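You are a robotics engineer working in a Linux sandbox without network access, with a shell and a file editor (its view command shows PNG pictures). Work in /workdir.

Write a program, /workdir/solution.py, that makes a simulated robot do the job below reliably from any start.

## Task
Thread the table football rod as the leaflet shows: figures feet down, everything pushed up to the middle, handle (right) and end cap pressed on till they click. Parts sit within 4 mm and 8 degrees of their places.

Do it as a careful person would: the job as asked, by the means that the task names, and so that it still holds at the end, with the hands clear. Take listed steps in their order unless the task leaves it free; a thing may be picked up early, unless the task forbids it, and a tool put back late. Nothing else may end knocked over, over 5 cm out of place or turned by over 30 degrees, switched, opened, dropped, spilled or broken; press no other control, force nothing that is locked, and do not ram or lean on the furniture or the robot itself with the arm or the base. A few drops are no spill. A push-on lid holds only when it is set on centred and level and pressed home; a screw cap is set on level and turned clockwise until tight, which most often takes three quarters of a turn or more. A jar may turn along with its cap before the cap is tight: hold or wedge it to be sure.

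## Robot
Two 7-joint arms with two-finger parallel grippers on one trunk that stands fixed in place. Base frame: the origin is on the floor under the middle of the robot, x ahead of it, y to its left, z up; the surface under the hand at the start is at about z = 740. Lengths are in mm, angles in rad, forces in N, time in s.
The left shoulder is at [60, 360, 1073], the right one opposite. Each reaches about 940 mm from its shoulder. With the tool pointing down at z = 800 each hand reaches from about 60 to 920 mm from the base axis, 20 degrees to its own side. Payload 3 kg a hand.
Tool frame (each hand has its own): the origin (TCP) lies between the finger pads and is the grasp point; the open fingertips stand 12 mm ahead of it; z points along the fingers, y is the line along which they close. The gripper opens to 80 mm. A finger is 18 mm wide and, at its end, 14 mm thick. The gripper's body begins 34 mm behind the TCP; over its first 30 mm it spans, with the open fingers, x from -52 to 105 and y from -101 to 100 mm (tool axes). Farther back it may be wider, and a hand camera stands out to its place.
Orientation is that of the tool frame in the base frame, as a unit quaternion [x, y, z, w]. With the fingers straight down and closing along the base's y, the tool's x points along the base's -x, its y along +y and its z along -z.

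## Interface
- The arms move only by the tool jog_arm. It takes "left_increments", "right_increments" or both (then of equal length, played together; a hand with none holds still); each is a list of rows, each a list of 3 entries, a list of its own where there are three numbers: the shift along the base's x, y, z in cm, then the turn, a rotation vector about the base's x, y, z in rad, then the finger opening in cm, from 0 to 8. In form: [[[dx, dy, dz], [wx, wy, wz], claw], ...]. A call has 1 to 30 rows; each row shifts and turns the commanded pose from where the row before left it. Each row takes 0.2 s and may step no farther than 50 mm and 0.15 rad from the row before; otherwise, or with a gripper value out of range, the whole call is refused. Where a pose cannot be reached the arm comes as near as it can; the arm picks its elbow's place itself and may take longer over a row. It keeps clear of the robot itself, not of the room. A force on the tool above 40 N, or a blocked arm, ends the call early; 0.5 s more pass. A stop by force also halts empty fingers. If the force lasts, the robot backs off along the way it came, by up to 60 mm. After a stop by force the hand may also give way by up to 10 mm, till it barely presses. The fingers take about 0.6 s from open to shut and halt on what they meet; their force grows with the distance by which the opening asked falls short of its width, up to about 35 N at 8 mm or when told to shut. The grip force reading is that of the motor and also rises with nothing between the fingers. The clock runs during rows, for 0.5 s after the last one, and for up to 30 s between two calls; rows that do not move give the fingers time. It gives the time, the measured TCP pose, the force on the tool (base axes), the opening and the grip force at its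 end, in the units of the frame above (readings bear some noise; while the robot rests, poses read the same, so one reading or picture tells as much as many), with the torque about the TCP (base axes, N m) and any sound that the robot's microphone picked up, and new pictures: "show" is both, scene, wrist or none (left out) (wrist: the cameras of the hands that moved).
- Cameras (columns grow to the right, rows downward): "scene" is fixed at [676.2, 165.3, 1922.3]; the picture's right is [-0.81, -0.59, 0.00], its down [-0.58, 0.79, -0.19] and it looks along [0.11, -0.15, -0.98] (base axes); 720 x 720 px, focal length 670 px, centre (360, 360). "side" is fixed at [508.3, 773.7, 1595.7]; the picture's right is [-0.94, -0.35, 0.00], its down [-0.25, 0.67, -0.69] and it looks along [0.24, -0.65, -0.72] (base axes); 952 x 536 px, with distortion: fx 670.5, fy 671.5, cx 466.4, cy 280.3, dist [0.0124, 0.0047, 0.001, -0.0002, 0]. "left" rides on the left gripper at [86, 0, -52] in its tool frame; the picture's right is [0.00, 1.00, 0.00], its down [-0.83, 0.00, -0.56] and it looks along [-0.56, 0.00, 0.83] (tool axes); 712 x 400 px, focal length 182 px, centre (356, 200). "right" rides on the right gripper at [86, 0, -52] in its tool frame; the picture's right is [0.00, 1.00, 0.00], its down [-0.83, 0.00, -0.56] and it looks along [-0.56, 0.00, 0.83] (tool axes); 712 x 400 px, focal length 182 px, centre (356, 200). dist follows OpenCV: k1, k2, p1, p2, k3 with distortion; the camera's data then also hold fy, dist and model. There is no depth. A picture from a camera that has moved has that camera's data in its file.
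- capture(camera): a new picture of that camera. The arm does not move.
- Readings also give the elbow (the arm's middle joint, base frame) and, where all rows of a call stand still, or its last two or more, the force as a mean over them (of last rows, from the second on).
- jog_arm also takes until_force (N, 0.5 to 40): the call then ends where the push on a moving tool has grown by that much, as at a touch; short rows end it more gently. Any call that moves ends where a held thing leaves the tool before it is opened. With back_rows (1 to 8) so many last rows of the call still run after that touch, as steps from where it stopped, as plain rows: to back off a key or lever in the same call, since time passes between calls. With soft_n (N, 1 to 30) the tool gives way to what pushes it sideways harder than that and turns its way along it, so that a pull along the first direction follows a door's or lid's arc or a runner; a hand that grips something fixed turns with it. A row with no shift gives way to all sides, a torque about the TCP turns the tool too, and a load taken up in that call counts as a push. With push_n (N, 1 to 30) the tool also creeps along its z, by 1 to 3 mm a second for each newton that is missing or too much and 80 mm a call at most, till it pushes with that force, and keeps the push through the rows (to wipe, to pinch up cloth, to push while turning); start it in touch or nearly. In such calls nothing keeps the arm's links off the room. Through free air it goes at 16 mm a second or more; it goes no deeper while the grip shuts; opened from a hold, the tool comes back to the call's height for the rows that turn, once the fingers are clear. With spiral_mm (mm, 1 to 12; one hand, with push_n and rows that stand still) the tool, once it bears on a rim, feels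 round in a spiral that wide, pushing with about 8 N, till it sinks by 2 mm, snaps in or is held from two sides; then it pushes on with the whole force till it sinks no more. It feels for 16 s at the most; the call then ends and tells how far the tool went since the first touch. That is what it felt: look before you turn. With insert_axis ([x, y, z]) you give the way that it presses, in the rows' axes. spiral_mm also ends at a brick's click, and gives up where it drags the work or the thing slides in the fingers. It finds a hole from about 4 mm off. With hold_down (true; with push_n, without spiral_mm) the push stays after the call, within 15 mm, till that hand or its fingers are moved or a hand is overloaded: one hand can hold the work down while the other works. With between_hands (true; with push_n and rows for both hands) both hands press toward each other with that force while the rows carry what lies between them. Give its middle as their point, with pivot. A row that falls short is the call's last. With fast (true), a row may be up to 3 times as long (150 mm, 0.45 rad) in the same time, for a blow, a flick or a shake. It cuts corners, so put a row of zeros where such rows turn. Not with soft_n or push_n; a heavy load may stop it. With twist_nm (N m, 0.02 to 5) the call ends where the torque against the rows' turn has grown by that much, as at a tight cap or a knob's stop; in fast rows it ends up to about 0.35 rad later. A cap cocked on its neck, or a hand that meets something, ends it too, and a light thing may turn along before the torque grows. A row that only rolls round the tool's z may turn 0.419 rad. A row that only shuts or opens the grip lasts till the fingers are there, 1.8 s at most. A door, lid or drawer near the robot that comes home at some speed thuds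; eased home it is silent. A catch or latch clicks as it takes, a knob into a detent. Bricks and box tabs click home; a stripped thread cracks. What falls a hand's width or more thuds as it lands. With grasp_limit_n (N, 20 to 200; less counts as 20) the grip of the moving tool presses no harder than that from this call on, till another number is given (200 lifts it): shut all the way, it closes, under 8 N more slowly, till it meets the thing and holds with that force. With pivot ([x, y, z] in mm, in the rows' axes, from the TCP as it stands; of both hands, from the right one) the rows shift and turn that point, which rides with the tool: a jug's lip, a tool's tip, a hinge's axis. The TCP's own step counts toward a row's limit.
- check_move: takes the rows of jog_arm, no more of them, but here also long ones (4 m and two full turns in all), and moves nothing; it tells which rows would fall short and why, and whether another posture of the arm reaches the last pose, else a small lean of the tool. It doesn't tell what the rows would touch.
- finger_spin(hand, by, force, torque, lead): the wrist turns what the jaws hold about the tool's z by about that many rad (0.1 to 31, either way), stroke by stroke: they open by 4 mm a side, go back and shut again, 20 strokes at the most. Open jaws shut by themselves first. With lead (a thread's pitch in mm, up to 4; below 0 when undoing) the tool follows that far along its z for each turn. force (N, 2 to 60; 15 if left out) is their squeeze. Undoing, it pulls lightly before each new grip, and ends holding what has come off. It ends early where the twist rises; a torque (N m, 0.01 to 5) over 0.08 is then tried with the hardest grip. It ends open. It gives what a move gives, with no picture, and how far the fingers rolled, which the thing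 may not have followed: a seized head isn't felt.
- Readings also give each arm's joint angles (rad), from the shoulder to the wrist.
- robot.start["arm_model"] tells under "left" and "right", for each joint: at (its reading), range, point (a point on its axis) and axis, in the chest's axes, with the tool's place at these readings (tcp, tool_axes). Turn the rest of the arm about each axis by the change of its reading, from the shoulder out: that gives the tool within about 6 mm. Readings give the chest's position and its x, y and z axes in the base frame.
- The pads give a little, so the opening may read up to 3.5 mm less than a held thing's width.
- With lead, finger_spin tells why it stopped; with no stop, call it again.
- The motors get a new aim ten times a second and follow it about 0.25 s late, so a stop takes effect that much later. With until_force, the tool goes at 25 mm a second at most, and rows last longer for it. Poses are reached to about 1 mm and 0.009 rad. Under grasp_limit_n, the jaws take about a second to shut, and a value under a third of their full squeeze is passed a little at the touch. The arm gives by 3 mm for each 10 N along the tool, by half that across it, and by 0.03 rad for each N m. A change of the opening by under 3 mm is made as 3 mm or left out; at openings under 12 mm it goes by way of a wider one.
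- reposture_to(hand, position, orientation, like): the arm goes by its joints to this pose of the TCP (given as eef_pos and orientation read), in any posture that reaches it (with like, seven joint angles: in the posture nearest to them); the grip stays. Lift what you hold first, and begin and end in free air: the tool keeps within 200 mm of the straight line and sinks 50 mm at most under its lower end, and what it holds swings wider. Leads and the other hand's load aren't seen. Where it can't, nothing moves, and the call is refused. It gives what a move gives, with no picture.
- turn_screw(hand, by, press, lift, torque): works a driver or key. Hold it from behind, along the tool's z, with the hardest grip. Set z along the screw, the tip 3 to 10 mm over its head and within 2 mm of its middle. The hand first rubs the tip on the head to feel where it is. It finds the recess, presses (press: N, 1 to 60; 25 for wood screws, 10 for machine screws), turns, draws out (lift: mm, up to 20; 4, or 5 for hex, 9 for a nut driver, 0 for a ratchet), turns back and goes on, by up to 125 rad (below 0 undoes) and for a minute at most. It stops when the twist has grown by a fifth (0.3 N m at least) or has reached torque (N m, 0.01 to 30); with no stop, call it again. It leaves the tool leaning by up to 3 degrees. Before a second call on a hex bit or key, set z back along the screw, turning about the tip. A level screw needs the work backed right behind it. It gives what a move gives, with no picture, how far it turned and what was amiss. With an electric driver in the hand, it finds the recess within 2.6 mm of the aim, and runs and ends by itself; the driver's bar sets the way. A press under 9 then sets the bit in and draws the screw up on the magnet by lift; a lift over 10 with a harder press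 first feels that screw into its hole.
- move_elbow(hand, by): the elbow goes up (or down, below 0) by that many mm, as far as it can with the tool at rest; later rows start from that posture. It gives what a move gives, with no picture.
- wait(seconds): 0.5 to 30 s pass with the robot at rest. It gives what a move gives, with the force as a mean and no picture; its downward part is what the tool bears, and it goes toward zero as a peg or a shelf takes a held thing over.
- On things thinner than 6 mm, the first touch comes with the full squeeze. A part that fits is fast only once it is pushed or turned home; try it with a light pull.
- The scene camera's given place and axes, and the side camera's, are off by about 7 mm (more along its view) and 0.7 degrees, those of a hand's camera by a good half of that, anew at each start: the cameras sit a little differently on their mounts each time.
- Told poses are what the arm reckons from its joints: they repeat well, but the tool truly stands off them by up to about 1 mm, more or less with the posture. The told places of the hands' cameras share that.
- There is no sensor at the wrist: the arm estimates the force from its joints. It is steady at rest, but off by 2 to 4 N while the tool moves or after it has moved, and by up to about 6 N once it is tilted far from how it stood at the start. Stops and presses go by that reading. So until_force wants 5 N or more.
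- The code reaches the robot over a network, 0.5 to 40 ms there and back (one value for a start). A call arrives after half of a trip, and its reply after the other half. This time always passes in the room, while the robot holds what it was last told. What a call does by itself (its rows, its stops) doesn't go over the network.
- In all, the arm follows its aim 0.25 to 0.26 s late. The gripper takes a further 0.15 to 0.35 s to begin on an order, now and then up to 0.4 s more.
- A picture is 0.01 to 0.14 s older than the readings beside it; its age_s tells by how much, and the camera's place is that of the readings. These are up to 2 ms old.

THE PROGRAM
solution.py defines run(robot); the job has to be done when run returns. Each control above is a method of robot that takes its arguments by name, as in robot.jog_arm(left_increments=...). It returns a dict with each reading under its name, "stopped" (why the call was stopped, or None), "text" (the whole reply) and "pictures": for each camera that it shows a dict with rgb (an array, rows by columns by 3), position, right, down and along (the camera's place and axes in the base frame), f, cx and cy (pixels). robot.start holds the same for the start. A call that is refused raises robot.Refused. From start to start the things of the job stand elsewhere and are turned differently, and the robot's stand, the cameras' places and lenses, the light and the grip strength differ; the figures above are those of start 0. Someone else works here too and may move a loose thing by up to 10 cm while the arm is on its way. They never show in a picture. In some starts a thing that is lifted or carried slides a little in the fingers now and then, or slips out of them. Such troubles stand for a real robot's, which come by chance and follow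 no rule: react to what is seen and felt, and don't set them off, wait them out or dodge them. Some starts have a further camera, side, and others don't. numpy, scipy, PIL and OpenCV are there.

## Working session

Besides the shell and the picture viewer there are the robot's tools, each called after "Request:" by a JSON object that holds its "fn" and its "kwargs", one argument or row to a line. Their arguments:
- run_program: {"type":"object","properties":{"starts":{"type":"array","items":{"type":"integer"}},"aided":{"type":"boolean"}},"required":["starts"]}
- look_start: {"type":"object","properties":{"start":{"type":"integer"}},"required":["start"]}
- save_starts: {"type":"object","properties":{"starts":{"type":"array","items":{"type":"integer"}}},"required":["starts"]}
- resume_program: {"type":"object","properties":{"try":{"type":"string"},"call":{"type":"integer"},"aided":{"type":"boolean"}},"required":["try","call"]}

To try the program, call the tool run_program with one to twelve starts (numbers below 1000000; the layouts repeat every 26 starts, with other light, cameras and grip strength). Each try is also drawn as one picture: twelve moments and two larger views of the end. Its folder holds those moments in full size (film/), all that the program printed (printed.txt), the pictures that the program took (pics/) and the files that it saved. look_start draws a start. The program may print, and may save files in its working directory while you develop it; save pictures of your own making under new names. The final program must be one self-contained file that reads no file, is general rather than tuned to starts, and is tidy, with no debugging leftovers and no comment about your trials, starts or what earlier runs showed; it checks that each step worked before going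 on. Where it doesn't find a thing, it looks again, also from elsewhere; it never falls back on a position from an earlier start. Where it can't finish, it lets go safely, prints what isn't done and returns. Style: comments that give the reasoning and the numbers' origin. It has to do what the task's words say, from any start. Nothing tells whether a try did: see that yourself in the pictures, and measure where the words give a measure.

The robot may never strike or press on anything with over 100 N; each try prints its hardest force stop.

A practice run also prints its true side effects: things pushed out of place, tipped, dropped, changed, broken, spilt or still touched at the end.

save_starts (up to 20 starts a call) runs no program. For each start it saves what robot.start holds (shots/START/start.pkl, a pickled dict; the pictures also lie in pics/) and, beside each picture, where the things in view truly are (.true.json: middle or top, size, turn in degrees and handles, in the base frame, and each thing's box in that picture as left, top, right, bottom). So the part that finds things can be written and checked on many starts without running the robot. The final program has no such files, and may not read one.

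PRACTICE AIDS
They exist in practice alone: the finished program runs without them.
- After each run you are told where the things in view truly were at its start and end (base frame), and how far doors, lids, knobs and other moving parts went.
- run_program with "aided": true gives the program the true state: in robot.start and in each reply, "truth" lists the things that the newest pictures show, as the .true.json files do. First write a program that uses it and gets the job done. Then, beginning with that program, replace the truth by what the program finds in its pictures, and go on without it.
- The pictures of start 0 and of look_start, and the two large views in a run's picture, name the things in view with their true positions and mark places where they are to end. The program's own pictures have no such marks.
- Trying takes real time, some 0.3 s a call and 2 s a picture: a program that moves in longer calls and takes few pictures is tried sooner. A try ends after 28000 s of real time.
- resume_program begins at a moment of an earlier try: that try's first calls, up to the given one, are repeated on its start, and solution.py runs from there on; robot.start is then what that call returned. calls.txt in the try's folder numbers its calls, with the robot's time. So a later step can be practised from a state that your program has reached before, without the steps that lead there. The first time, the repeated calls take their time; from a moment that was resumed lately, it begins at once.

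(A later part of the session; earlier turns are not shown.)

View /workdir/v/a.png

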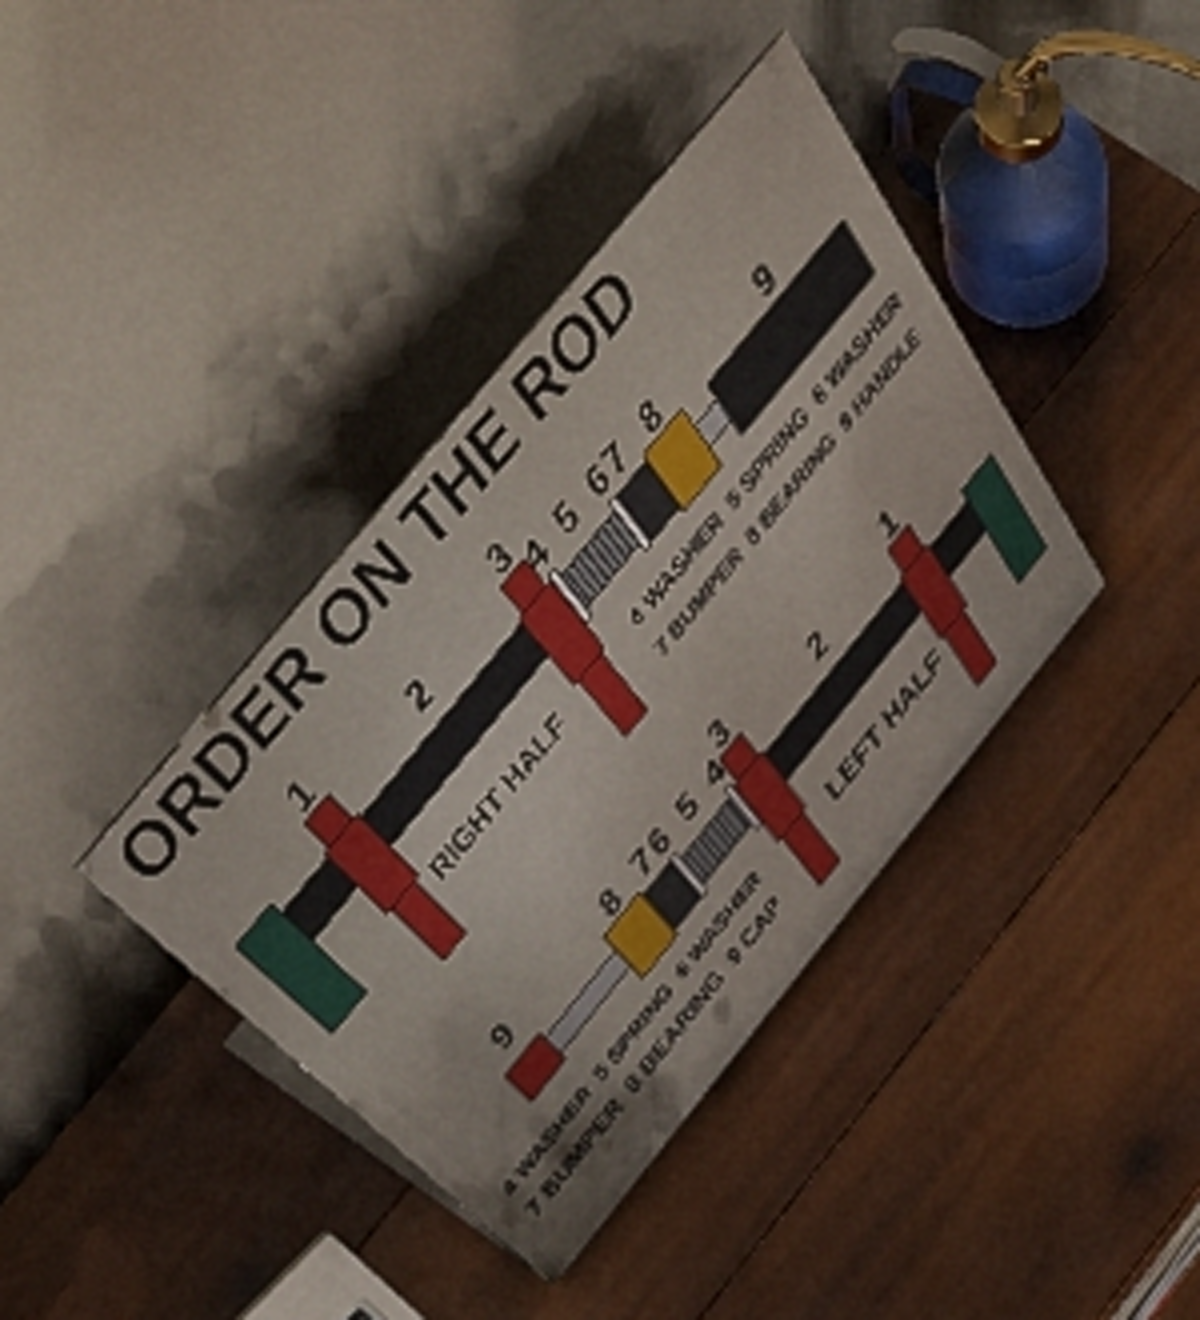

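View /workdir/v/b.png

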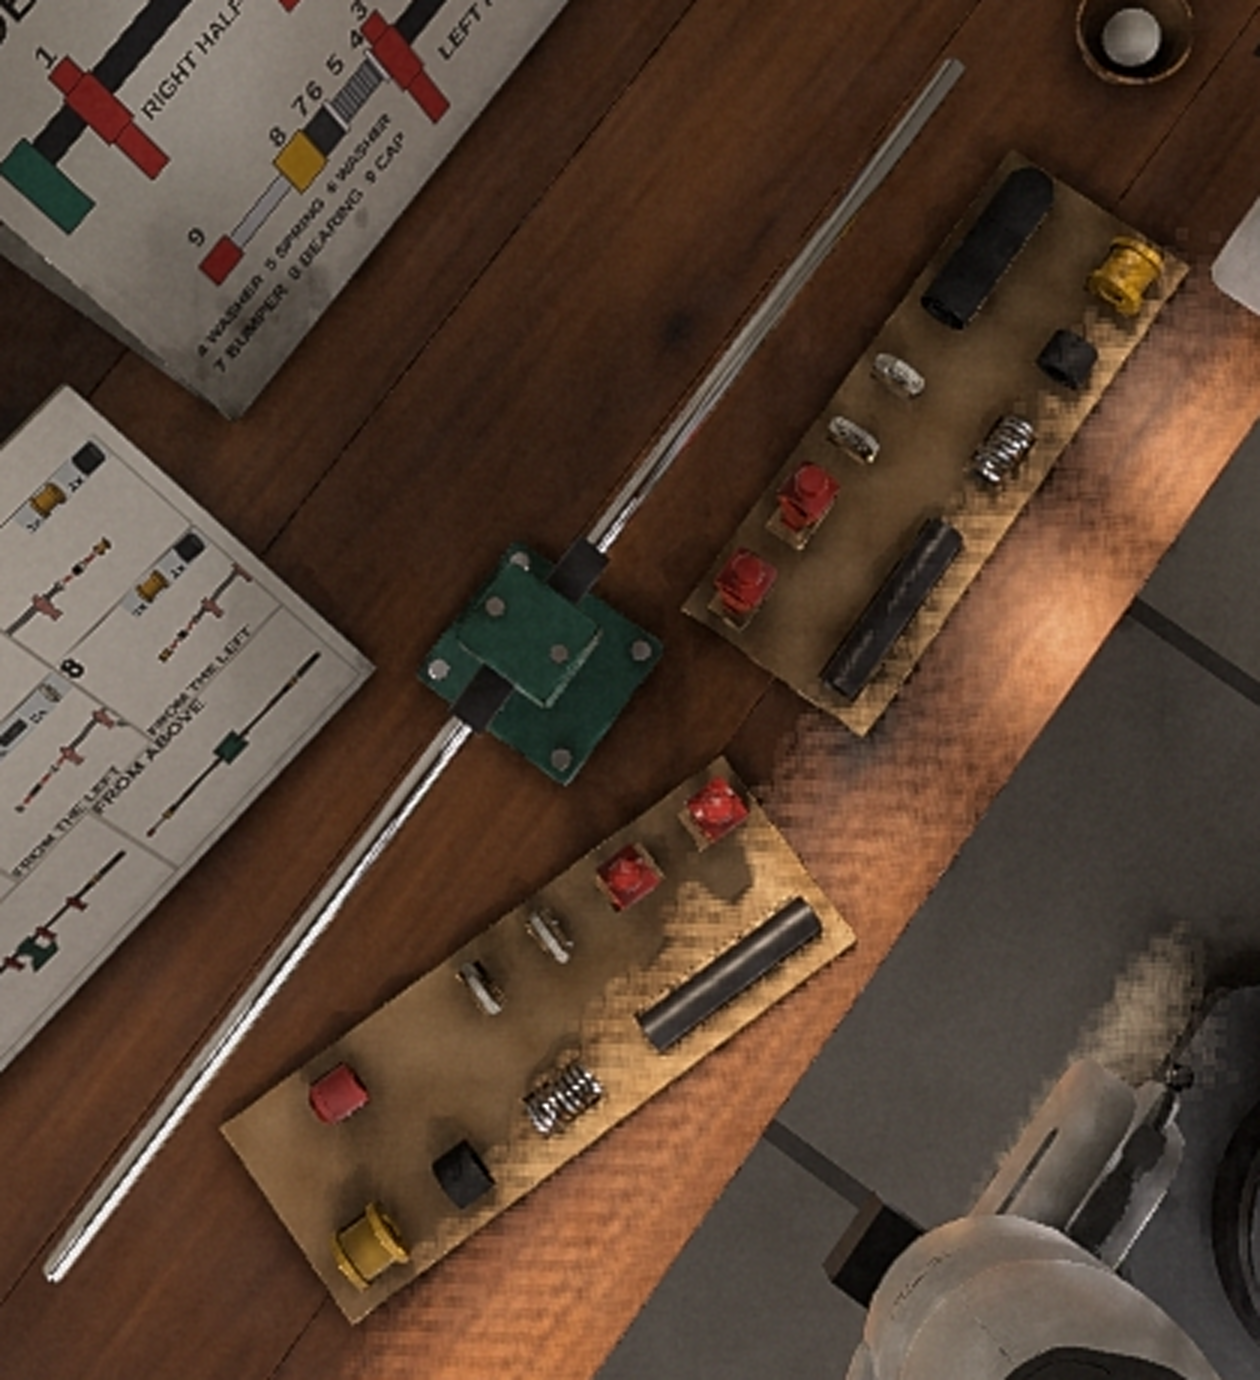

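View /workdir/v/c.png

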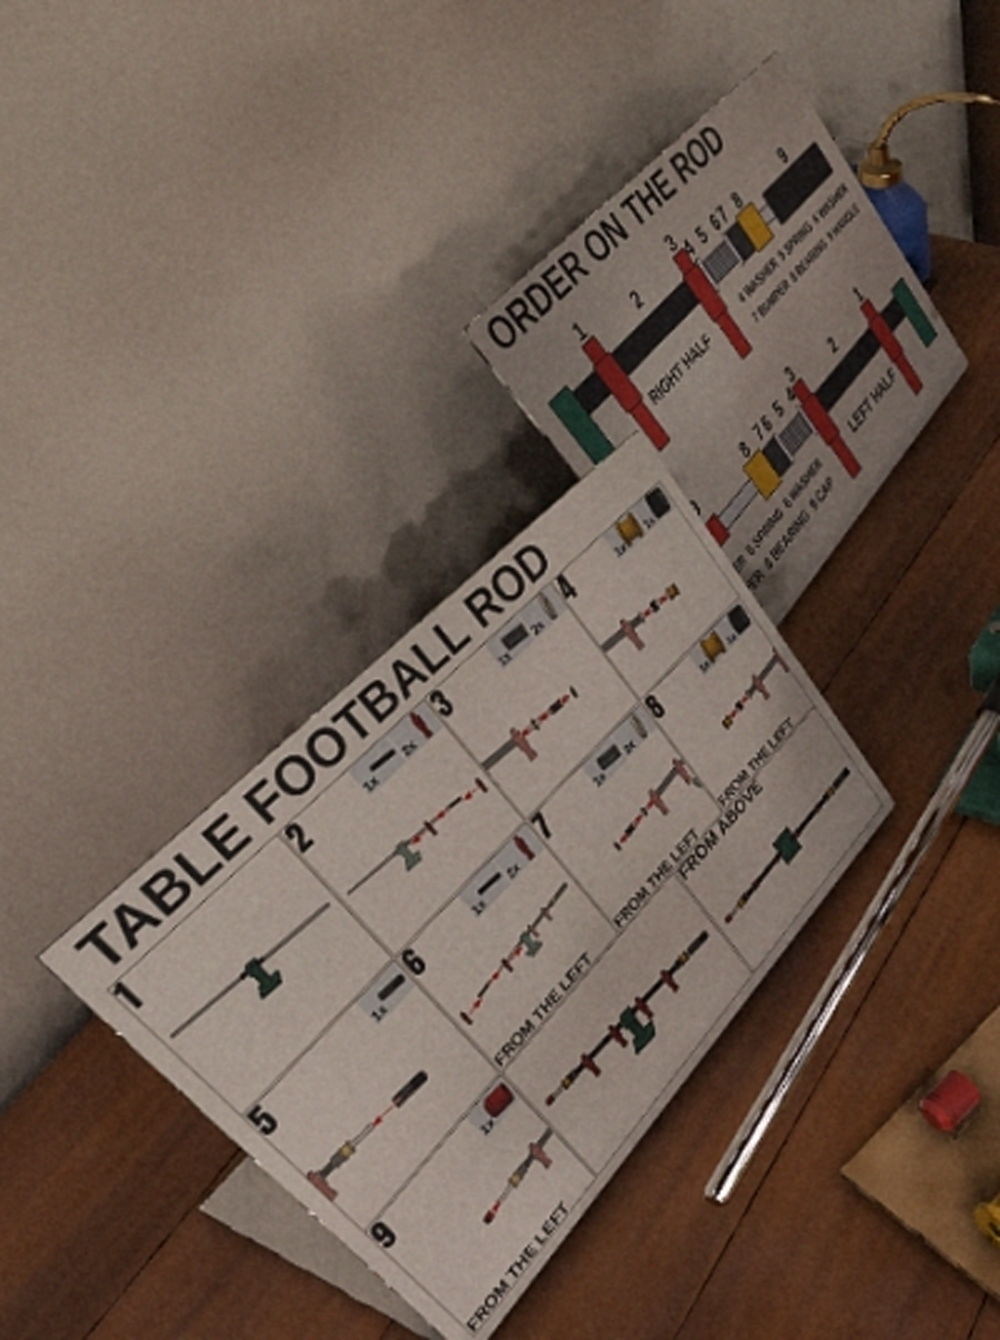

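View /workdir/v/d.png

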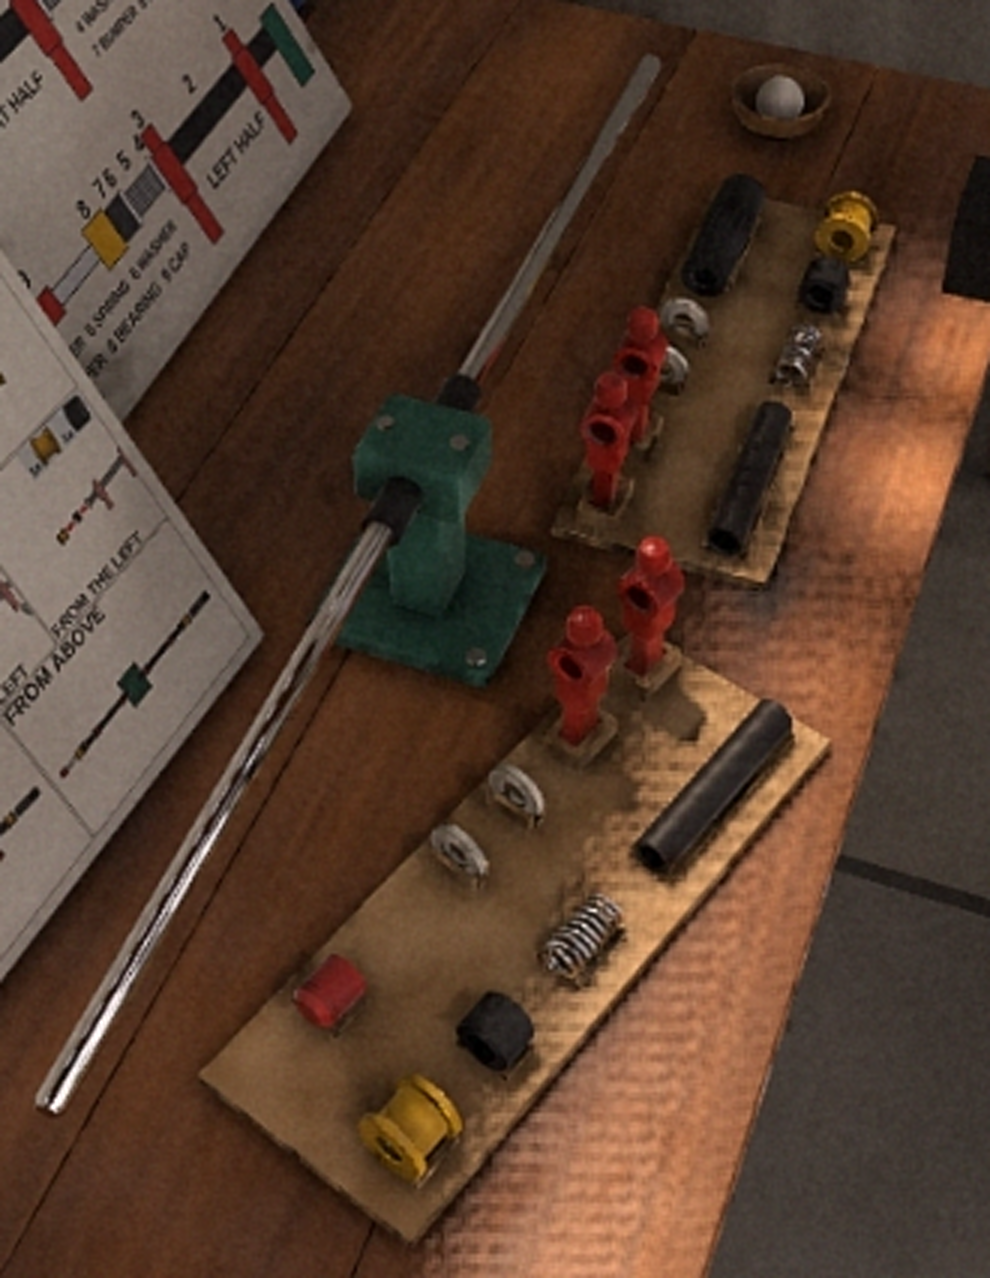

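```bash
cd /workdir; python3 -c "
import cv2, numpy as np
for k in range(3):
    ims=[cv2.resize(cv2.imread(f'shots/{i}/pics/000_scene.png'),(600,600),interpolation=cv2.INTER_AREA) for i in range(k*9,k*9+9)]
    for i,im in enumerate(ims): cv2.putText(im,str(k*9+i),(5,30),0,1,(0,255,255),2)
    cv2.imwrite(f'v/m{k}.png',np.vstack([np.hstack(ims[r*3:r*3+3]) for r in range(3)]))
"
python3 - <<'E'
import json,pickle,os
for i in range(40):
    t=json.load(open(f'/workdir/shots/{i}/pics/000_scene.true.json'))['things']
    d=pickle.load(open(f'/workdir/shots/{i}/start.pkl','rb'))
    print(i,list(d['pictures']),d['left_eef_pos'],d['right_eef_pos'],d['pictures']['scene']['position'],d['pictures']['scene']['f'],d['pictures']['scene']['rgb'].shape,d['pictures']['left']['f'], len(t), d['chest position'])
    print('    ',' '.join(f"{x['name'].split()[-1][:3]}{[int(c) for c in x['centre']]}/{x['yaw']:.0f}".replace(' ','') for x in t))
E
```

```text
0 ['scene', 'right', 'left', 'side'] [507.3, 207.5, 1112.0] [634.8, -251.4, 1149.9] [ 676.2  165.3 1922.3] 670.1 (720, 720, 3) 182.1 16 [0.1, 0.1, 1072.8]
     fig[748,-19,800]/-89 tub[672,-64,759]/-89 fig[748,-79,800]/-89 was[749,-134,763]/-89 spr[673,-179,758]/-89 was[749,-181,763]/-89 bum[674,-247,762]/-89 bea[675,-309,765]/-89 fig[687,93,800]/-107 tub[628,159,759]/-107 fig[705,151,800]/-107 was[721,203,763]/-107 spr[662,269,758]/-107 was[735,248,763]/-107 bum[683,334,762]/-107 bea[701,393,765]/-107
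1 ['scene', 'right', 'left', 'side'] [579.8, 260.9, 1113.6] [619.1, -152.3, 1145.0] [1080.3  189.9 2238.7] 933.6 (720, 720, 3) 182.1 16 [-0.2, 0.1, 1073.0]
     fig[690,42,800]/-86 tub[616,-7,759]/-86 fig[693,-17,800]/-86 was[697,-72,763]/-86 spr[623,-122,758]/-86 was[699,-119,763]/-86 bum[628,-190,762]/-86 bea[631,-252,765]/-86 fig[685,180,800]/-92 tub[611,227,759]/-92 fig[687,240,800]/-92 was[689,294,763]/-92 spr[614,342,758]/-92 was[690,341,763]/-92 bum[617,410,762]/-92 bea[619,472,765]/-92
2 ['scene', 'right', 'left', 'side'] [483.5, 185.0, 1097.8] [630.6, -176.3, 1161.5] [ 607.3  405.3 2282.8] 937.6 (720, 720, 3) 182.1 16 [-0.0, 0.1, 1073.0]
     fig[723,-6,800]/-74 tub[662,-71,759]/-74 fig[739,-64,800]/-74 was[754,-117,763]/-74 spr[694,-181,758]/-74 was[767,-162,763]/-74 bum[712,-246,762]/-74 bea[730,-306,765]/-74 fig[701,193,800]/-109 tub[644,260,759]/-109 fig[721,250,800]/-109 was[739,302,763]/-109 spr[681,369,758]/-109 was[754,346,763]/-109 bum[703,433,762]/-109 bea[723,492,765]/-109
3 ['scene', 'right', 'left', 'side'] [634.0, 235.2, 1125.0] [619.3, -192.4, 1156.9] [ 982.9  261.9 1820.6] 680.6 (720, 720, 3) 182.1 16 [-0.1, 0.0, 1073.1]
     fig[691,14,800]/-90 tub[615,-31,759]/-90 fig[691,-46,800]/-90 was[691,-101,763]/-90 spr[615,-146,758]/-90 was[691,-148,763]/-90 bum[616,-214,762]/-90 bea[616,-276,765]/-90 fig[712,134,800]/-85 tub[632,172,759]/-85 fig[707,194,800]/-85 was[702,249,763]/-85 spr[622,287,758]/-85 was[698,295,763]/-85 bum[616,354,762]/-85 bea[610,416,765]/-85
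4 ['scene', 'right', 'left', 'side'] [595.7, 253.3, 1162.6] [614.7, -248.6, 1061.8] [ 697.5  451.9 2192.2] 932.7 (720, 720, 3) 182.1 16 [-0.0, -0.1, 1073.1]
     fig[705,-12,800]/-89 tub[629,-58,759]/-89 fig[706,-72,800]/-89 was[706,-127,763]/-89 spr[631,-173,758]/-89 was[707,-174,763]/-89 bum[632,-241,762]/-89 bea[633,-303,765]/-89 fig[723,205,800]/-96 tub[652,258,759]/-96 fig[729,264,800]/-96 was[735,319,763]/-96 spr[665,372,758]/-96 was[740,366,763]/-96 bum[672,440,762]/-96 bea[679,501,765]/-96
5 ['scene', 'right', 'left', 'side'] [614.5, 220.6, 1113.3] [569.0, -272.3, 1103.5] [ 851.9  276.7 1924.8] 663.0 (720, 720, 3) 182.1 16 [-0.0, -0.0, 1072.8]
     fig[722,-2,800]/-93 tub[643,-43,759]/-93 fig[719,-62,800]/-93 was[716,-117,763]/-93 spr[638,-158,758]/-93 was[713,-164,763]/-93 bum[634,-226,762]/-93 bea[631,-288,765]/-93 fig[683,91,800]/-92 tub[609,139,759]/-92 fig[685,151,800]/-92 was[688,206,763]/-92 spr[614,254,758]/-92 was[690,253,763]/-92 bum[617,322,762]/-92 bea[619,384,765]/-92
6 ['scene', 'right', 'left', 'side'] [542.2, 222.8, 1055.0] [552.2, -269.2, 1059.9] [ 808.3 -226.  1899.9] 677.0 (720, 720, 3) 182.1 16 [-0.1, 0.1, 1073.0]
     fig[775,-17,800]/-99 tub[693,-50,759]/-99 fig[766,-77,800]/-99 was[757,-131,763]/-99 spr[675,-164,758]/-99 was[750,-177,763]/-99 bum[665,-231,762]/-99 bea[655,-292,765]/-99 fig[712,131,800]/-105 tub[650,194,759]/-105 fig[727,189,800]/-105 was[741,243,763]/-105 spr[679,305,758]/-105 was[753,288,763]/-105 bum[696,371,762]/-105 bea[711,431,765]/-105
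7 ['scene', 'right', 'left', 'side'] [611.6, 294.1, 1135.8] [620.4, -276.0, 1154.2] [ 866.    90.3 1911.1] 665.9 (720, 720, 3) 182.1 16 [-0.0, -0.0, 1073.2]
     fig[699,39,800]/-89 tub[624,-7,759]/-89 fig[700,-21,800]/-89 was[701,-76,763]/-89 spr[626,-122,758]/-89 was[702,-123,763]/-89 bum[627,-190,762]/-89 bea[629,-252,765]/-89 fig[691,120,800]/-102 tub[627,181,759]/-102 fig[704,179,800]/-102 was[716,233,763]/-102 spr[651,293,758]/-102 was[726,279,763]/-102 bum[666,360,762]/-102 bea[680,420,765]/-102
8 ['scene', 'right', 'left', 'side'] [526.4, 285.2, 1057.3] [542.3, -203.2, 1132.9] [ 477.4 -158.8 1909.7] 673.5 (720, 720, 3) 182.1 16 [0.1, -0.1, 1073.2]
     fig[706,33,800]/-84 tub[635,-20,759]/-84 fig[712,-27,800]/-84 was[718,-81,763]/-84 spr[647,-134,758]/-84 was[723,-128,763]/-84 bum[654,-202,762]/-84 bea[661,-263,765]/-84 fig[707,134,800]/-87 tub[629,175,759]/-87 fig[704,194,800]/-87 was[701,249,763]/-87 spr[623,290,758]/-87 was[699,295,763]/-87 bum[620,358,762]/-87 bea[617,420,765]/-87
9 ['scene', 'right', 'left', 'side'] [577.5, 340.6, 1121.9] [644.9, -228.2, 1149.5] [ 441.9   82.2 1942.1] 664.3 (720, 720, 3) 182.1 16 [-0.1, 0.1, 1073.0]
     fig[700,29,800]/-70 tub[644,-40,759]/-70 fig[721,-27,800]/-70 was[740,-79,763]/-70 spr[684,-148,758]/-70 was[756,-123,763]/-70 bum[708,-211,762]/-70 bea[729,-270,765]/-70 fig[757,187,800]/-79 tub[674,217,759]/-79 fig[746,246,800]/-79 was[735,300,763]/-79 spr[652,330,758]/-79 was[726,346,763]/-79 bum[639,396,762]/-79 bea[627,457,765]/-79
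10 ['scene', 'right', 'left', 'side'] [581.2, 344.2, 1129.3] [511.4, -219.6, 1074.4] [ 404.4  -23.7 1872.5] 800.3 (720, 720, 3) 182.1 16 [-0.0, 0.1, 1072.9]
     fig[723,10,800]/-92 tub[645,-32,759]/-92 fig[720,-50,800]/-92 was[718,-105,763]/-92 spr[640,-147,758]/-92 was[716,-152,763]/-92 bum[637,-215,762]/-92 bea[635,-277,765]/-92 fig[695,214,800]/-103 tub[631,276,759]/-103 fig[709,273,800]/-103 was[722,326,763]/-103 spr[658,388,758]/-103 was[732,372,763]/-103 bum[674,454,762]/-103 bea[688,514,765]/-103
11 ['scene', 'right', 'left', 'side'] [488.7, 201.6, 1100.8] [482.8, -189.3, 1088.6] [ 4.7140e+02 -7.0000e-01  1.8939e+03] 729.4 (720, 720, 3) 182.1 16 [-0.0, -0.0, 1072.9]
     fig[767,-17,800]/-104 tub[682,-42,759]/-104 fig[752,-75,800]/-104 was[738,-129,763]/-104 spr[654,-153,758]/-104 was[727,-174,763]/-104 bum[637,-219,762]/-104 bea[621,-279,765]/-104 fig[705,111,800]/-94 tub[633,161,759]/-94 fig[709,171,800]/-94 was[713,225,763]/-94 spr[640,275,758]/-94 was[716,272,763]/-94 bum[645,343,762]/-94 bea[649,405,765]/-94
12 ['scene', 'right', 'left', 'side'] [520.4, 281.7, 1091.0] [570.6, -132.6, 1102.4] [ 450.5  307.7 1847.6] 643.5 (720, 720, 3) 182.1 16 [0.1, -0.1, 1072.9]
     fig[713,83,800]/-90 tub[637,37,759]/-90 fig[713,23,800]/-90 was[714,-32,763]/-90 spr[638,-78,758]/-90 was[714,-79,763]/-90 bum[638,-146,762]/-90 bea[639,-208,765]/-90 fig[740,228,800]/-81 tub[658,260,759]/-81 fig[730,287,800]/-81 was[721,341,763]/-81 spr[639,373,758]/-81 was[714,387,763]/-81 bum[628,440,762]/-81 bea[618,502,765]/-81
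13 ['scene', 'right', 'left', 'side'] [490.7, 252.0, 1097.4] [496.9, -184.6, 1156.7] [ 484.9  -19.7 1888.7] 688.0 (720, 720, 3) 182.1 16 [0.1, 0.1, 1073.0]
     fig[770,-19,800]/-88 tub[696,-67,759]/-88 fig[773,-79,800]/-88 was[775,-134,763]/-88 spr[700,-182,758]/-88 was[776,-181,763]/-88 bum[703,-250,762]/-88 bea[705,-312,765]/-88 fig[725,228,800]/-94 tub[652,278,759]/-94 fig[729,288,800]/-94 was[733,343,763]/-94 spr[660,393,758]/-94 was[736,390,763]/-94 bum[664,461,762]/-94 bea[668,522,765]/-94
14 ['scene', 'right', 'left', 'side'] [522.8, 363.2, 1063.9] [630.5, -208.8, 1134.1] [ 442.2  117.3 1882.2] 697.9 (720, 720, 3) 182.1 16 [-0.0, -0.1, 1073.1]
     fig[700,88,800]/-70 tub[644,19,759]/-70 fig[720,31,800]/-70 was[739,-21,763]/-70 spr[683,-89,758]/-70 was[755,-65,763]/-70 bum[706,-153,762]/-70 bea[727,-211,765]/-70 fig[763,225,800]/-81 tub[681,258,759]/-81 fig[754,285,800]/-81 was[745,339,763]/-81 spr[663,372,758]/-81 was[738,385,763]/-81 bum[652,439,762]/-81 bea[643,500,765]/-81
15 ['scene', 'right', 'left', 'side'] [541.5, 316.8, 1127.9] [529.4, -179.9, 1067.0] [ 290.   404.6 2195.8] 921.2 (720, 720, 3) 182.1 16 [-0.0, 0.1, 1072.9]
     fig[712,30,800]/-85 tub[640,-22,759]/-85 fig[717,-30,800]/-85 was[722,-85,763]/-85 spr[650,-137,758]/-85 was[726,-132,763]/-85 bum[657,-204,762]/-85 bea[662,-266,765]/-85 fig[797,227,800]/-71 tub[711,246,759]/-71 fig[778,284,800]/-71 was[760,337,763]/-71 spr[674,355,758]/-71 was[746,381,763]/-71 bum[653,420,762]/-71 bea[633,478,765]/-71
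16 ['scene', 'right', 'left', 'side'] [477.9, 190.3, 1125.3] [489.3, -154.7, 1154.3] [ 452.7 -102.7 1881.7] 726.9 (720, 720, 3) 182.1 16 [0.1, -0.2, 1073.1]
     fig[717,-6,800]/-88 tub[643,-54,759]/-88 fig[719,-66,800]/-88 was[722,-121,763]/-88 spr[647,-169,758]/-88 was[723,-168,763]/-88 bum[650,-237,762]/-88 bea[652,-299,765]/-88 fig[726,180,800]/-98 tub[658,235,759]/-98 fig[735,239,800]/-98 was[743,293,763]/-98 spr[674,349,758]/-98 was[750,340,763]/-98 bum[684,416,762]/-98 bea[693,478,765]/-98
17 ['scene', 'right', 'left', 'side'] [596.0, 305.4, 1089.3] [607.4, -217.5, 1097.2] [1021.5    5.6 1908.9] 660.4 (720, 720, 3) 182.1 16 [-0.1, 0.1, 1072.9]
     fig[700,69,800]/-86 tub[628,19,759]/-86 fig[705,10,800]/-86 was[709,-45,763]/-86 spr[636,-96,758]/-86 was[712,-92,763]/-86 bum[641,-163,762]/-86 bea[646,-225,765]/-86 fig[710,146,800]/-90 tub[634,191,759]/-90 fig[710,206,800]/-90 was[710,261,763]/-90 spr[634,306,758]/-90 was[710,308,763]/-90 bum[634,374,762]/-90 bea[635,436,765]/-90
18 ['scene', 'right', 'left', 'side'] [566.9, 268.2, 1090.3] [585.5, -256.9, 1140.7] [ 331.4  -73.3 1869.9] 702.0 (720, 720, 3) 182.1 16 [-0.3, -0.1, 1073.0]
     fig[701,25,800]/-92 tub[623,-16,759]/-92 fig[698,-35,800]/-92 was[696,-89,763]/-92 spr[618,-131,758]/-92 was[694,-136,763]/-92 bum[616,-199,762]/-92 bea[613,-261,765]/-92 fig[692,108,800]/-113 tub[639,179,759]/-113 fig[715,164,800]/-113 was[736,214,763]/-113 spr[684,285,758]/-113 was[755,258,763]/-113 bum[710,348,762]/-113 bea[734,405,765]/-113
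19 ['scene', 'right', 'left', 'side'] [571.9, 270.7, 1107.2] [542.5, -192.8, 1103.5] [ 774.4 -243.8 1883.3] 678.5 (720, 720, 3) 182.1 16 [0.0, -0.2, 1073.0]
     fig[708,-13,800]/-91 tub[631,-57,759]/-91 fig[706,-73,800]/-91 was[705,-128,763]/-91 spr[628,-172,758]/-91 was[704,-175,763]/-91 bum[626,-239,762]/-91 bea[625,-301,765]/-91 fig[737,208,800]/-101 tub[671,267,759]/-101 fig[748,267,800]/-101 was[759,320,763]/-101 spr[694,380,758]/-101 was[769,367,763]/-101 bum[707,446,762]/-101 bea[719,507,765]/-101
20 ['scene', 'right', 'left', 'side'] [599.3, 313.7, 1143.2] [532.0, -225.1, 1126.3] [ 625.8  379.4 1928.6] 714.9 (720, 720, 3) 182.1 16 [-0.1, -0.2, 1073.1]
     fig[725,42,800]/-89 tub[650,-4,759]/-89 fig[727,-18,800]/-89 was[728,-73,763]/-89 spr[653,-119,758]/-89 was[729,-120,763]/-89 bum[654,-187,762]/-89 bea[656,-249,765]/-89 fig[779,235,800]/-90 tub[703,281,759]/-90 fig[779,295,800]/-90 was[779,350,763]/-90 spr[704,396,758]/-90 was[780,397,763]/-90 bum[704,464,762]/-90 bea[705,526,765]/-90
21 ['scene', 'right', 'left', 'side'] [495.6, 290.6, 1117.5] [540.6, -155.1, 1072.1] [ 445.7  199.3 1933.1] 770.6 (720, 720, 3) 182.1 16 [-0.1, 0.1, 1073.1]
     fig[687,44,800]/-86 tub[614,-5,759]/-86 fig[691,-15,800]/-86 was[694,-70,763]/-86 spr[621,-120,758]/-86 was[697,-117,763]/-86 bum[626,-188,762]/-86 bea[629,-250,765]/-86 fig[708,201,800]/-108 tub[650,267,759]/-108 fig[727,258,800]/-108 was[744,310,763]/-108 spr[686,377,758]/-108 was[759,355,763]/-108 bum[707,441,762]/-108 bea[726,500,765]/-108
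22 ['scene', 'right', 'left', 'side'] [494.6, 235.1, 1160.8] [607.7, -170.6, 1067.0] [ 656.5  494.6 1868.4] 761.8 (720, 720, 3) 182.1 16 [0.1, 0.0, 1072.9]
     fig[684,5,800]/-87 tub[611,-45,759]/-87 fig[688,-55,800]/-87 was[691,-110,763]/-87 spr[618,-160,758]/-87 was[694,-157,763]/-87 bum[622,-227,762]/-87 bea[626,-289,765]/-87 fig[789,215,800]/-76 tub[704,240,759]/-76 fig[774,273,800]/-76 was[761,327,763]/-76 spr[676,352,758]/-76 was[749,372,763]/-76 bum[659,418,762]/-76 bea[644,478,765]/-76
23 ['scene', 'right', 'left', 'side'] [475.1, 301.8, 1077.9] [602.2, -254.4, 1091.8] [ 726.1 -161.1 1890.9] 697.8 (720, 720, 3) 182.1 16 [0.0, 0.1, 1073.1]
     fig[700,46,800]/-92 tub[622,4,759]/-92 fig[697,-14,800]/-92 was[695,-69,763]/-92 spr[618,-111,758]/-92 was[694,-116,763]/-92 bum[615,-179,762]/-92 bea[613,-241,765]/-92 fig[711,204,800]/-111 tub[655,272,759]/-111 fig[732,260,800]/-111 was[751,311,763]/-111 spr[696,380,758]/-111 was[767,355,763]/-111 bum[719,444,762]/-111 bea[741,502,765]/-111
24 ['scene', 'right', 'left', 'side'] [463.7, 276.5, 1067.4] [567.3, -242.1, 1102.8] [ 521.4 -139.8 1890.2] 746.2 (720, 720, 3) 182.1 16 [0.0, 0.1, 1073.0]
     fig[723,46,800]/-89 tub[648,0,759]/-89 fig[724,-14,800]/-89 was[725,-69,763]/-89 spr[649,-115,758]/-89 was[725,-116,763]/-89 bum[650,-183,762]/-89 bea[651,-245,765]/-89 fig[758,186,800]/-95 tub[686,238,759]/-95 fig[763,246,800]/-95 was[768,301,763]/-95 spr[697,353,758]/-95 was[772,348,763]/-95 bum[703,420,762]/-95 bea[709,482,765]/-95
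25 ['scene', 'right', 'left', 'side'] [508.9, 254.3, 1140.6] [542.0, -196.0, 1054.3] [ 649.5 -146.  1896.9] 688.9 (720, 720, 3) 182.1 16 [0.2, 0.2, 1073.0]
     fig[731,22,800]/-72 tub[672,-44,759]/-72 fig[749,-35,800]/-72 was[766,-87,763]/-72 spr[708,-154,758]/-72 was[781,-132,763]/-72 bum[730,-218,762]/-72 bea[749,-277,765]/-72 fig[780,221,800]/-91 tub[704,267,759]/-91 fig[781,281,800]/-91 was[781,336,763]/-91 spr[706,382,758]/-91 was[782,383,763]/-91 bum[707,450,762]/-91 bea[708,512,765]/-91
26 ['scene', 'right', 'left', 'side'] [599.4, 207.8, 1103.0] [618.3, -248.6, 1058.8] [ 868.8 -250.6 1857.7] 702.4 (720, 720, 3) 182.1 16 [0.1, 0.0, 1073.1]
     fig[748,-18,800]/-89 tub[672,-64,759]/-89 fig[748,-78,800]/-89 was[749,-133,763]/-89 spr[673,-179,758]/-89 was[749,-180,763]/-89 bum[674,-247,762]/-89 bea[675,-309,765]/-89 fig[687,94,800]/-107 tub[628,159,759]/-107 fig[705,151,800]/-107 was[721,203,763]/-107 spr[662,269,758]/-107 was[735,248,763]/-107 bum[683,334,762]/-107 bea[701,393,765]/-107
27 ['scene', 'right', 'left', 'side'] [479.1, 198.8, 1088.4] [516.3, -228.3, 1132.4] [ 684.4  352.1 1920.4] 695.1 (720, 720, 3) 182.1 16 [-0.1, 0.0, 1072.8]
     fig[690,42,800]/-86 tub[616,-7,759]/-86 fig[693,-17,800]/-86 was[697,-72,763]/-86 spr[623,-122,758]/-86 was[699,-119,763]/-86 bum[628,-190,762]/-86 bea[631,-252,765]/-86 fig[685,180,800]/-92 tub[611,227,759]/-92 fig[687,240,800]/-92 was[689,294,763]/-92 spr[614,342,758]/-92 was[690,341,763]/-92 bum[617,410,762]/-92 bea[619,472,765]/-92
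28 ['scene', 'right', 'left', 'side'] [573.7, 328.1, 1136.7] [613.6, -215.3, 1116.6] [ 744.7  187.5 1961.7] 660.3 (720, 720, 3) 182.1 16 [-0.1, 0.2, 1073.1]
     fig[723,-6,800]/-74 tub[662,-71,759]/-74 fig[739,-64,800]/-74 was[754,-117,763]/-74 spr[694,-181,758]/-74 was[767,-162,763]/-74 bum[712,-246,762]/-74 bea[730,-306,765]/-74 fig[701,193,800]/-109 tub[644,260,759]/-109 fig[721,250,800]/-109 was[739,302,763]/-109 spr[681,369,758]/-109 was[754,346,763]/-109 bum[703,433,762]/-109 bea[723,492,765]/-109
29 ['scene', 'right', 'left', 'side'] [561.9, 214.4, 1124.9] [518.1, -228.8, 1110.1] [ 773.    54.7 1883.5] 664.1 (720, 720, 3) 182.1 16 [0.0, 0.0, 1073.0]
     fig[691,14,800]/-90 tub[615,-32,759]/-90 fig[691,-46,800]/-90 was[691,-101,763]/-90 spr[615,-147,758]/-90 was[691,-148,763]/-90 bum[615,-215,762]/-90 bea[616,-277,765]/-90 fig[712,134,800]/-85 tub[633,172,759]/-85 fig[707,194,800]/-85 was[702,248,763]/-85 spr[622,286,758]/-85 was[698,295,763]/-85 bum[616,354,762]/-85 bea[611,416,765]/-85
30 ['scene', 'right', 'left', 'side'] [457.7, 251.9, 1079.0] [532.8, -231.9, 1139.1] [ 423.1  235.7 1839.9] 623.7 (720, 720, 3) 182.1 16 [0.0, 0.1, 1073.0]
     fig[705,-12,800]/-89 tub[629,-58,759]/-89 fig[706,-72,800]/-89 was[706,-127,763]/-89 spr[631,-173,758]/-89 was[707,-174,763]/-89 bum[632,-241,762]/-89 bea[633,-303,765]/-89 fig[723,205,800]/-96 tub[652,258,759]/-96 fig[729,264,800]/-96 was[735,319,763]/-96 spr[665,372,758]/-96 was[740,366,763]/-96 bum[672,440,762]/-96 bea[679,501,765]/-96
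31 ['scene', 'right', 'left', 'side'] [625.0, 252.5, 1120.7] [474.5, -198.0, 1091.4] [ 784.9 -403.5 2212.9] 981.6 (720, 720, 3) 182.1 16 [-0.0, -0.0, 1073.0]
     fig[722,-2,800]/-93 tub[643,-43,759]/-93 fig[719,-62,800]/-93 was[716,-117,763]/-93 spr[638,-158,758]/-93 was[713,-164,763]/-93 bum[634,-226,762]/-93 bea[631,-288,765]/-93 fig[683,91,800]/-92 tub[609,139,759]/-92 fig[685,151,800]/-92 was[688,206,763]/-92 spr[614,254,758]/-92 was[690,253,763]/-92 bum[617,322,762]/-92 bea[619,384,765]/-92
32 ['scene', 'right', 'left', 'side'] [592.4, 223.4, 1060.5] [505.2, -178.6, 1108.7] [ 915.9  548.5 2232.8] 903.9 (720, 720, 3) 182.1 16 [-0.0, -0.1, 1073.0]
     fig[775,-17,800]/-99 tub[693,-50,759]/-99 fig[766,-77,800]/-99 was[757,-131,763]/-99 spr[675,-164,758]/-99 was[750,-177,763]/-99 bum[665,-231,762]/-99 bea[655,-292,765]/-99 fig[712,131,800]/-105 tub[650,194,759]/-105 fig[727,189,800]/-105 was[741,243,763]/-105 spr[679,305,758]/-105 was[753,288,763]/-105 bum[696,371,762]/-105 bea[711,431,765]/-105
33 ['scene', 'right', 'left', 'side'] [586.1, 270.3, 1136.2] [614.9, -272.9, 1069.9] [ 415.   -48.2 1893.5] 773.3 (720, 720, 3) 182.1 16 [0.1, -0.1, 1073.2]
     fig[699,40,800]/-89 tub[624,-7,759]/-89 fig[700,-20,800]/-89 was[701,-75,763]/-89 spr[626,-122,758]/-89 was[702,-122,763]/-89 bum[628,-190,762]/-89 bea[629,-252,765]/-89 fig[691,121,800]/-102 tub[626,181,759]/-102 fig[704,179,800]/-102 was[716,233,763]/-102 spr[651,293,758]/-102 was[726,279,763]/-102 bum[666,360,762]/-102 bea[679,420,765]/-102
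34 ['scene', 'right', 'left', 'side'] [492.5, 190.9, 1145.9] [619.9, -192.4, 1099.0] [ 408.2  212.  1929.7] 704.7 (720, 720, 3) 182.1 16 [0.1, -0.2, 1073.2]
     fig[706,33,800]/-84 tub[635,-19,759]/-84 fig[712,-26,800]/-84 was[718,-81,763]/-84 spr[647,-134,758]/-84 was[723,-128,763]/-84 bum[654,-201,762]/-84 bea[661,-263,765]/-84 fig[707,134,800]/-87 tub[629,175,759]/-87 fig[704,194,800]/-87 was[701,249,763]/-87 spr[623,290,758]/-87 was[699,296,763]/-87 bum[620,358,762]/-87 bea[617,420,765]/-87
35 ['scene', 'right', 'left', 'side'] [478.1, 194.3, 1123.7] [624.1, -262.4, 1053.3] [ 456.9  153.5 1945.4] 687.0 (720, 720, 3) 182.1 16 [0.2, 0.1, 1073.3]
     fig[700,29,800]/-70 tub[644,-40,759]/-70 fig[721,-27,800]/-70 was[740,-79,763]/-70 spr[684,-148,758]/-70 was[756,-123,763]/-70 bum[708,-211,762]/-70 bea[729,-270,765]/-70 fig[757,187,800]/-79 tub[674,217,759]/-79 fig[746,246,800]/-79 was[735,300,763]/-79 spr[652,330,758]/-79 was[726,346,763]/-79 bum[639,396,762]/-79 bea[627,457,765]/-79
36 ['scene', 'right', 'left', 'side'] [554.5, 312.6, 1155.8] [545.8, -213.9, 1156.3] [ 754.4 -180.  1878.6] 686.7 (720, 720, 3) 182.1 16 [-0.1, 0.1, 1073.1]
     fig[723,10,800]/-92 tub[645,-32,759]/-92 fig[720,-50,800]/-92 was[718,-105,763]/-92 spr[640,-147,758]/-92 was[716,-152,763]/-92 bum[637,-215,762]/-92 bea[635,-277,765]/-92 fig[695,214,800]/-103 tub[631,276,759]/-103 fig[709,272,800]/-103 was[722,326,763]/-103 spr[658,387,758]/-103 was[733,372,763]/-103 bum[674,454,762]/-103 bea[688,514,765]/-103
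37 ['scene', 'right', 'left', 'side'] [483.6, 249.9, 1100.2] [626.1, -239.2, 1083.3] [ 442.3  180.3 1883.4] 767.4 (720, 720, 3) 182.1 16 [0.0, 0.1, 1073.1]
     fig[767,-17,800]/-104 tub[682,-42,759]/-104 fig[752,-75,800]/-104 was[739,-128,763]/-104 spr[654,-153,758]/-104 was[727,-174,763]/-104 bum[637,-219,762]/-104 bea[622,-279,765]/-104 fig[705,111,800]/-94 tub[632,161,759]/-94 fig[709,171,800]/-94 was[713,226,763]/-94 spr[640,276,758]/-94 was[716,273,763]/-94 bum[644,344,762]/-94 bea[649,405,765]/-94
38 ['scene', 'right', 'left', 'side'] [616.4, 300.4, 1145.0] [523.4, -129.8, 1078.2] [ 920.7   34.8 2239.3] 845.7 (720, 720, 3) 182.1 16 [-0.0, 0.0, 1073.0]
     fig[713,83,800]/-89 tub[637,37,759]/-89 fig[713,23,800]/-89 was[714,-32,763]/-89 spr[638,-78,758]/-89 was[714,-79,763]/-89 bum[639,-146,762]/-89 bea[639,-208,765]/-89 fig[740,228,800]/-81 tub[657,260,759]/-81 fig[730,287,800]/-81 was[721,341,763]/-81 spr[639,374,758]/-81 was[714,388,763]/-81 bum[628,441,762]/-81 bea[618,502,765]/-81
39 ['scene', 'right', 'left', 'side'] [480.9, 184.5, 1139.7] [517.1, -238.8, 1097.9] [ 433.4   19.5 1878.8] 693.6 (720, 720, 3) 182.1 16 [0.1, 0.0, 1073.0]
     fig[770,-19,800]/-88 tub[696,-67,759]/-88 fig[773,-79,800]/-88 was[775,-134,763]/-88 spr[700,-182,758]/-88 was[776,-181,763]/-88 bum[703,-250,762]/-88 bea[705,-312,765]/-88 fig[725,228,800]/-94 tub[652,278,759]/-94 fig[729,288,800]/-94 was[733,343,763]/-94 spr[660,393,758]/-94 was[736,390,763]/-94 bum[664,461,762]/-94 bea[668,522,765]/-94
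```

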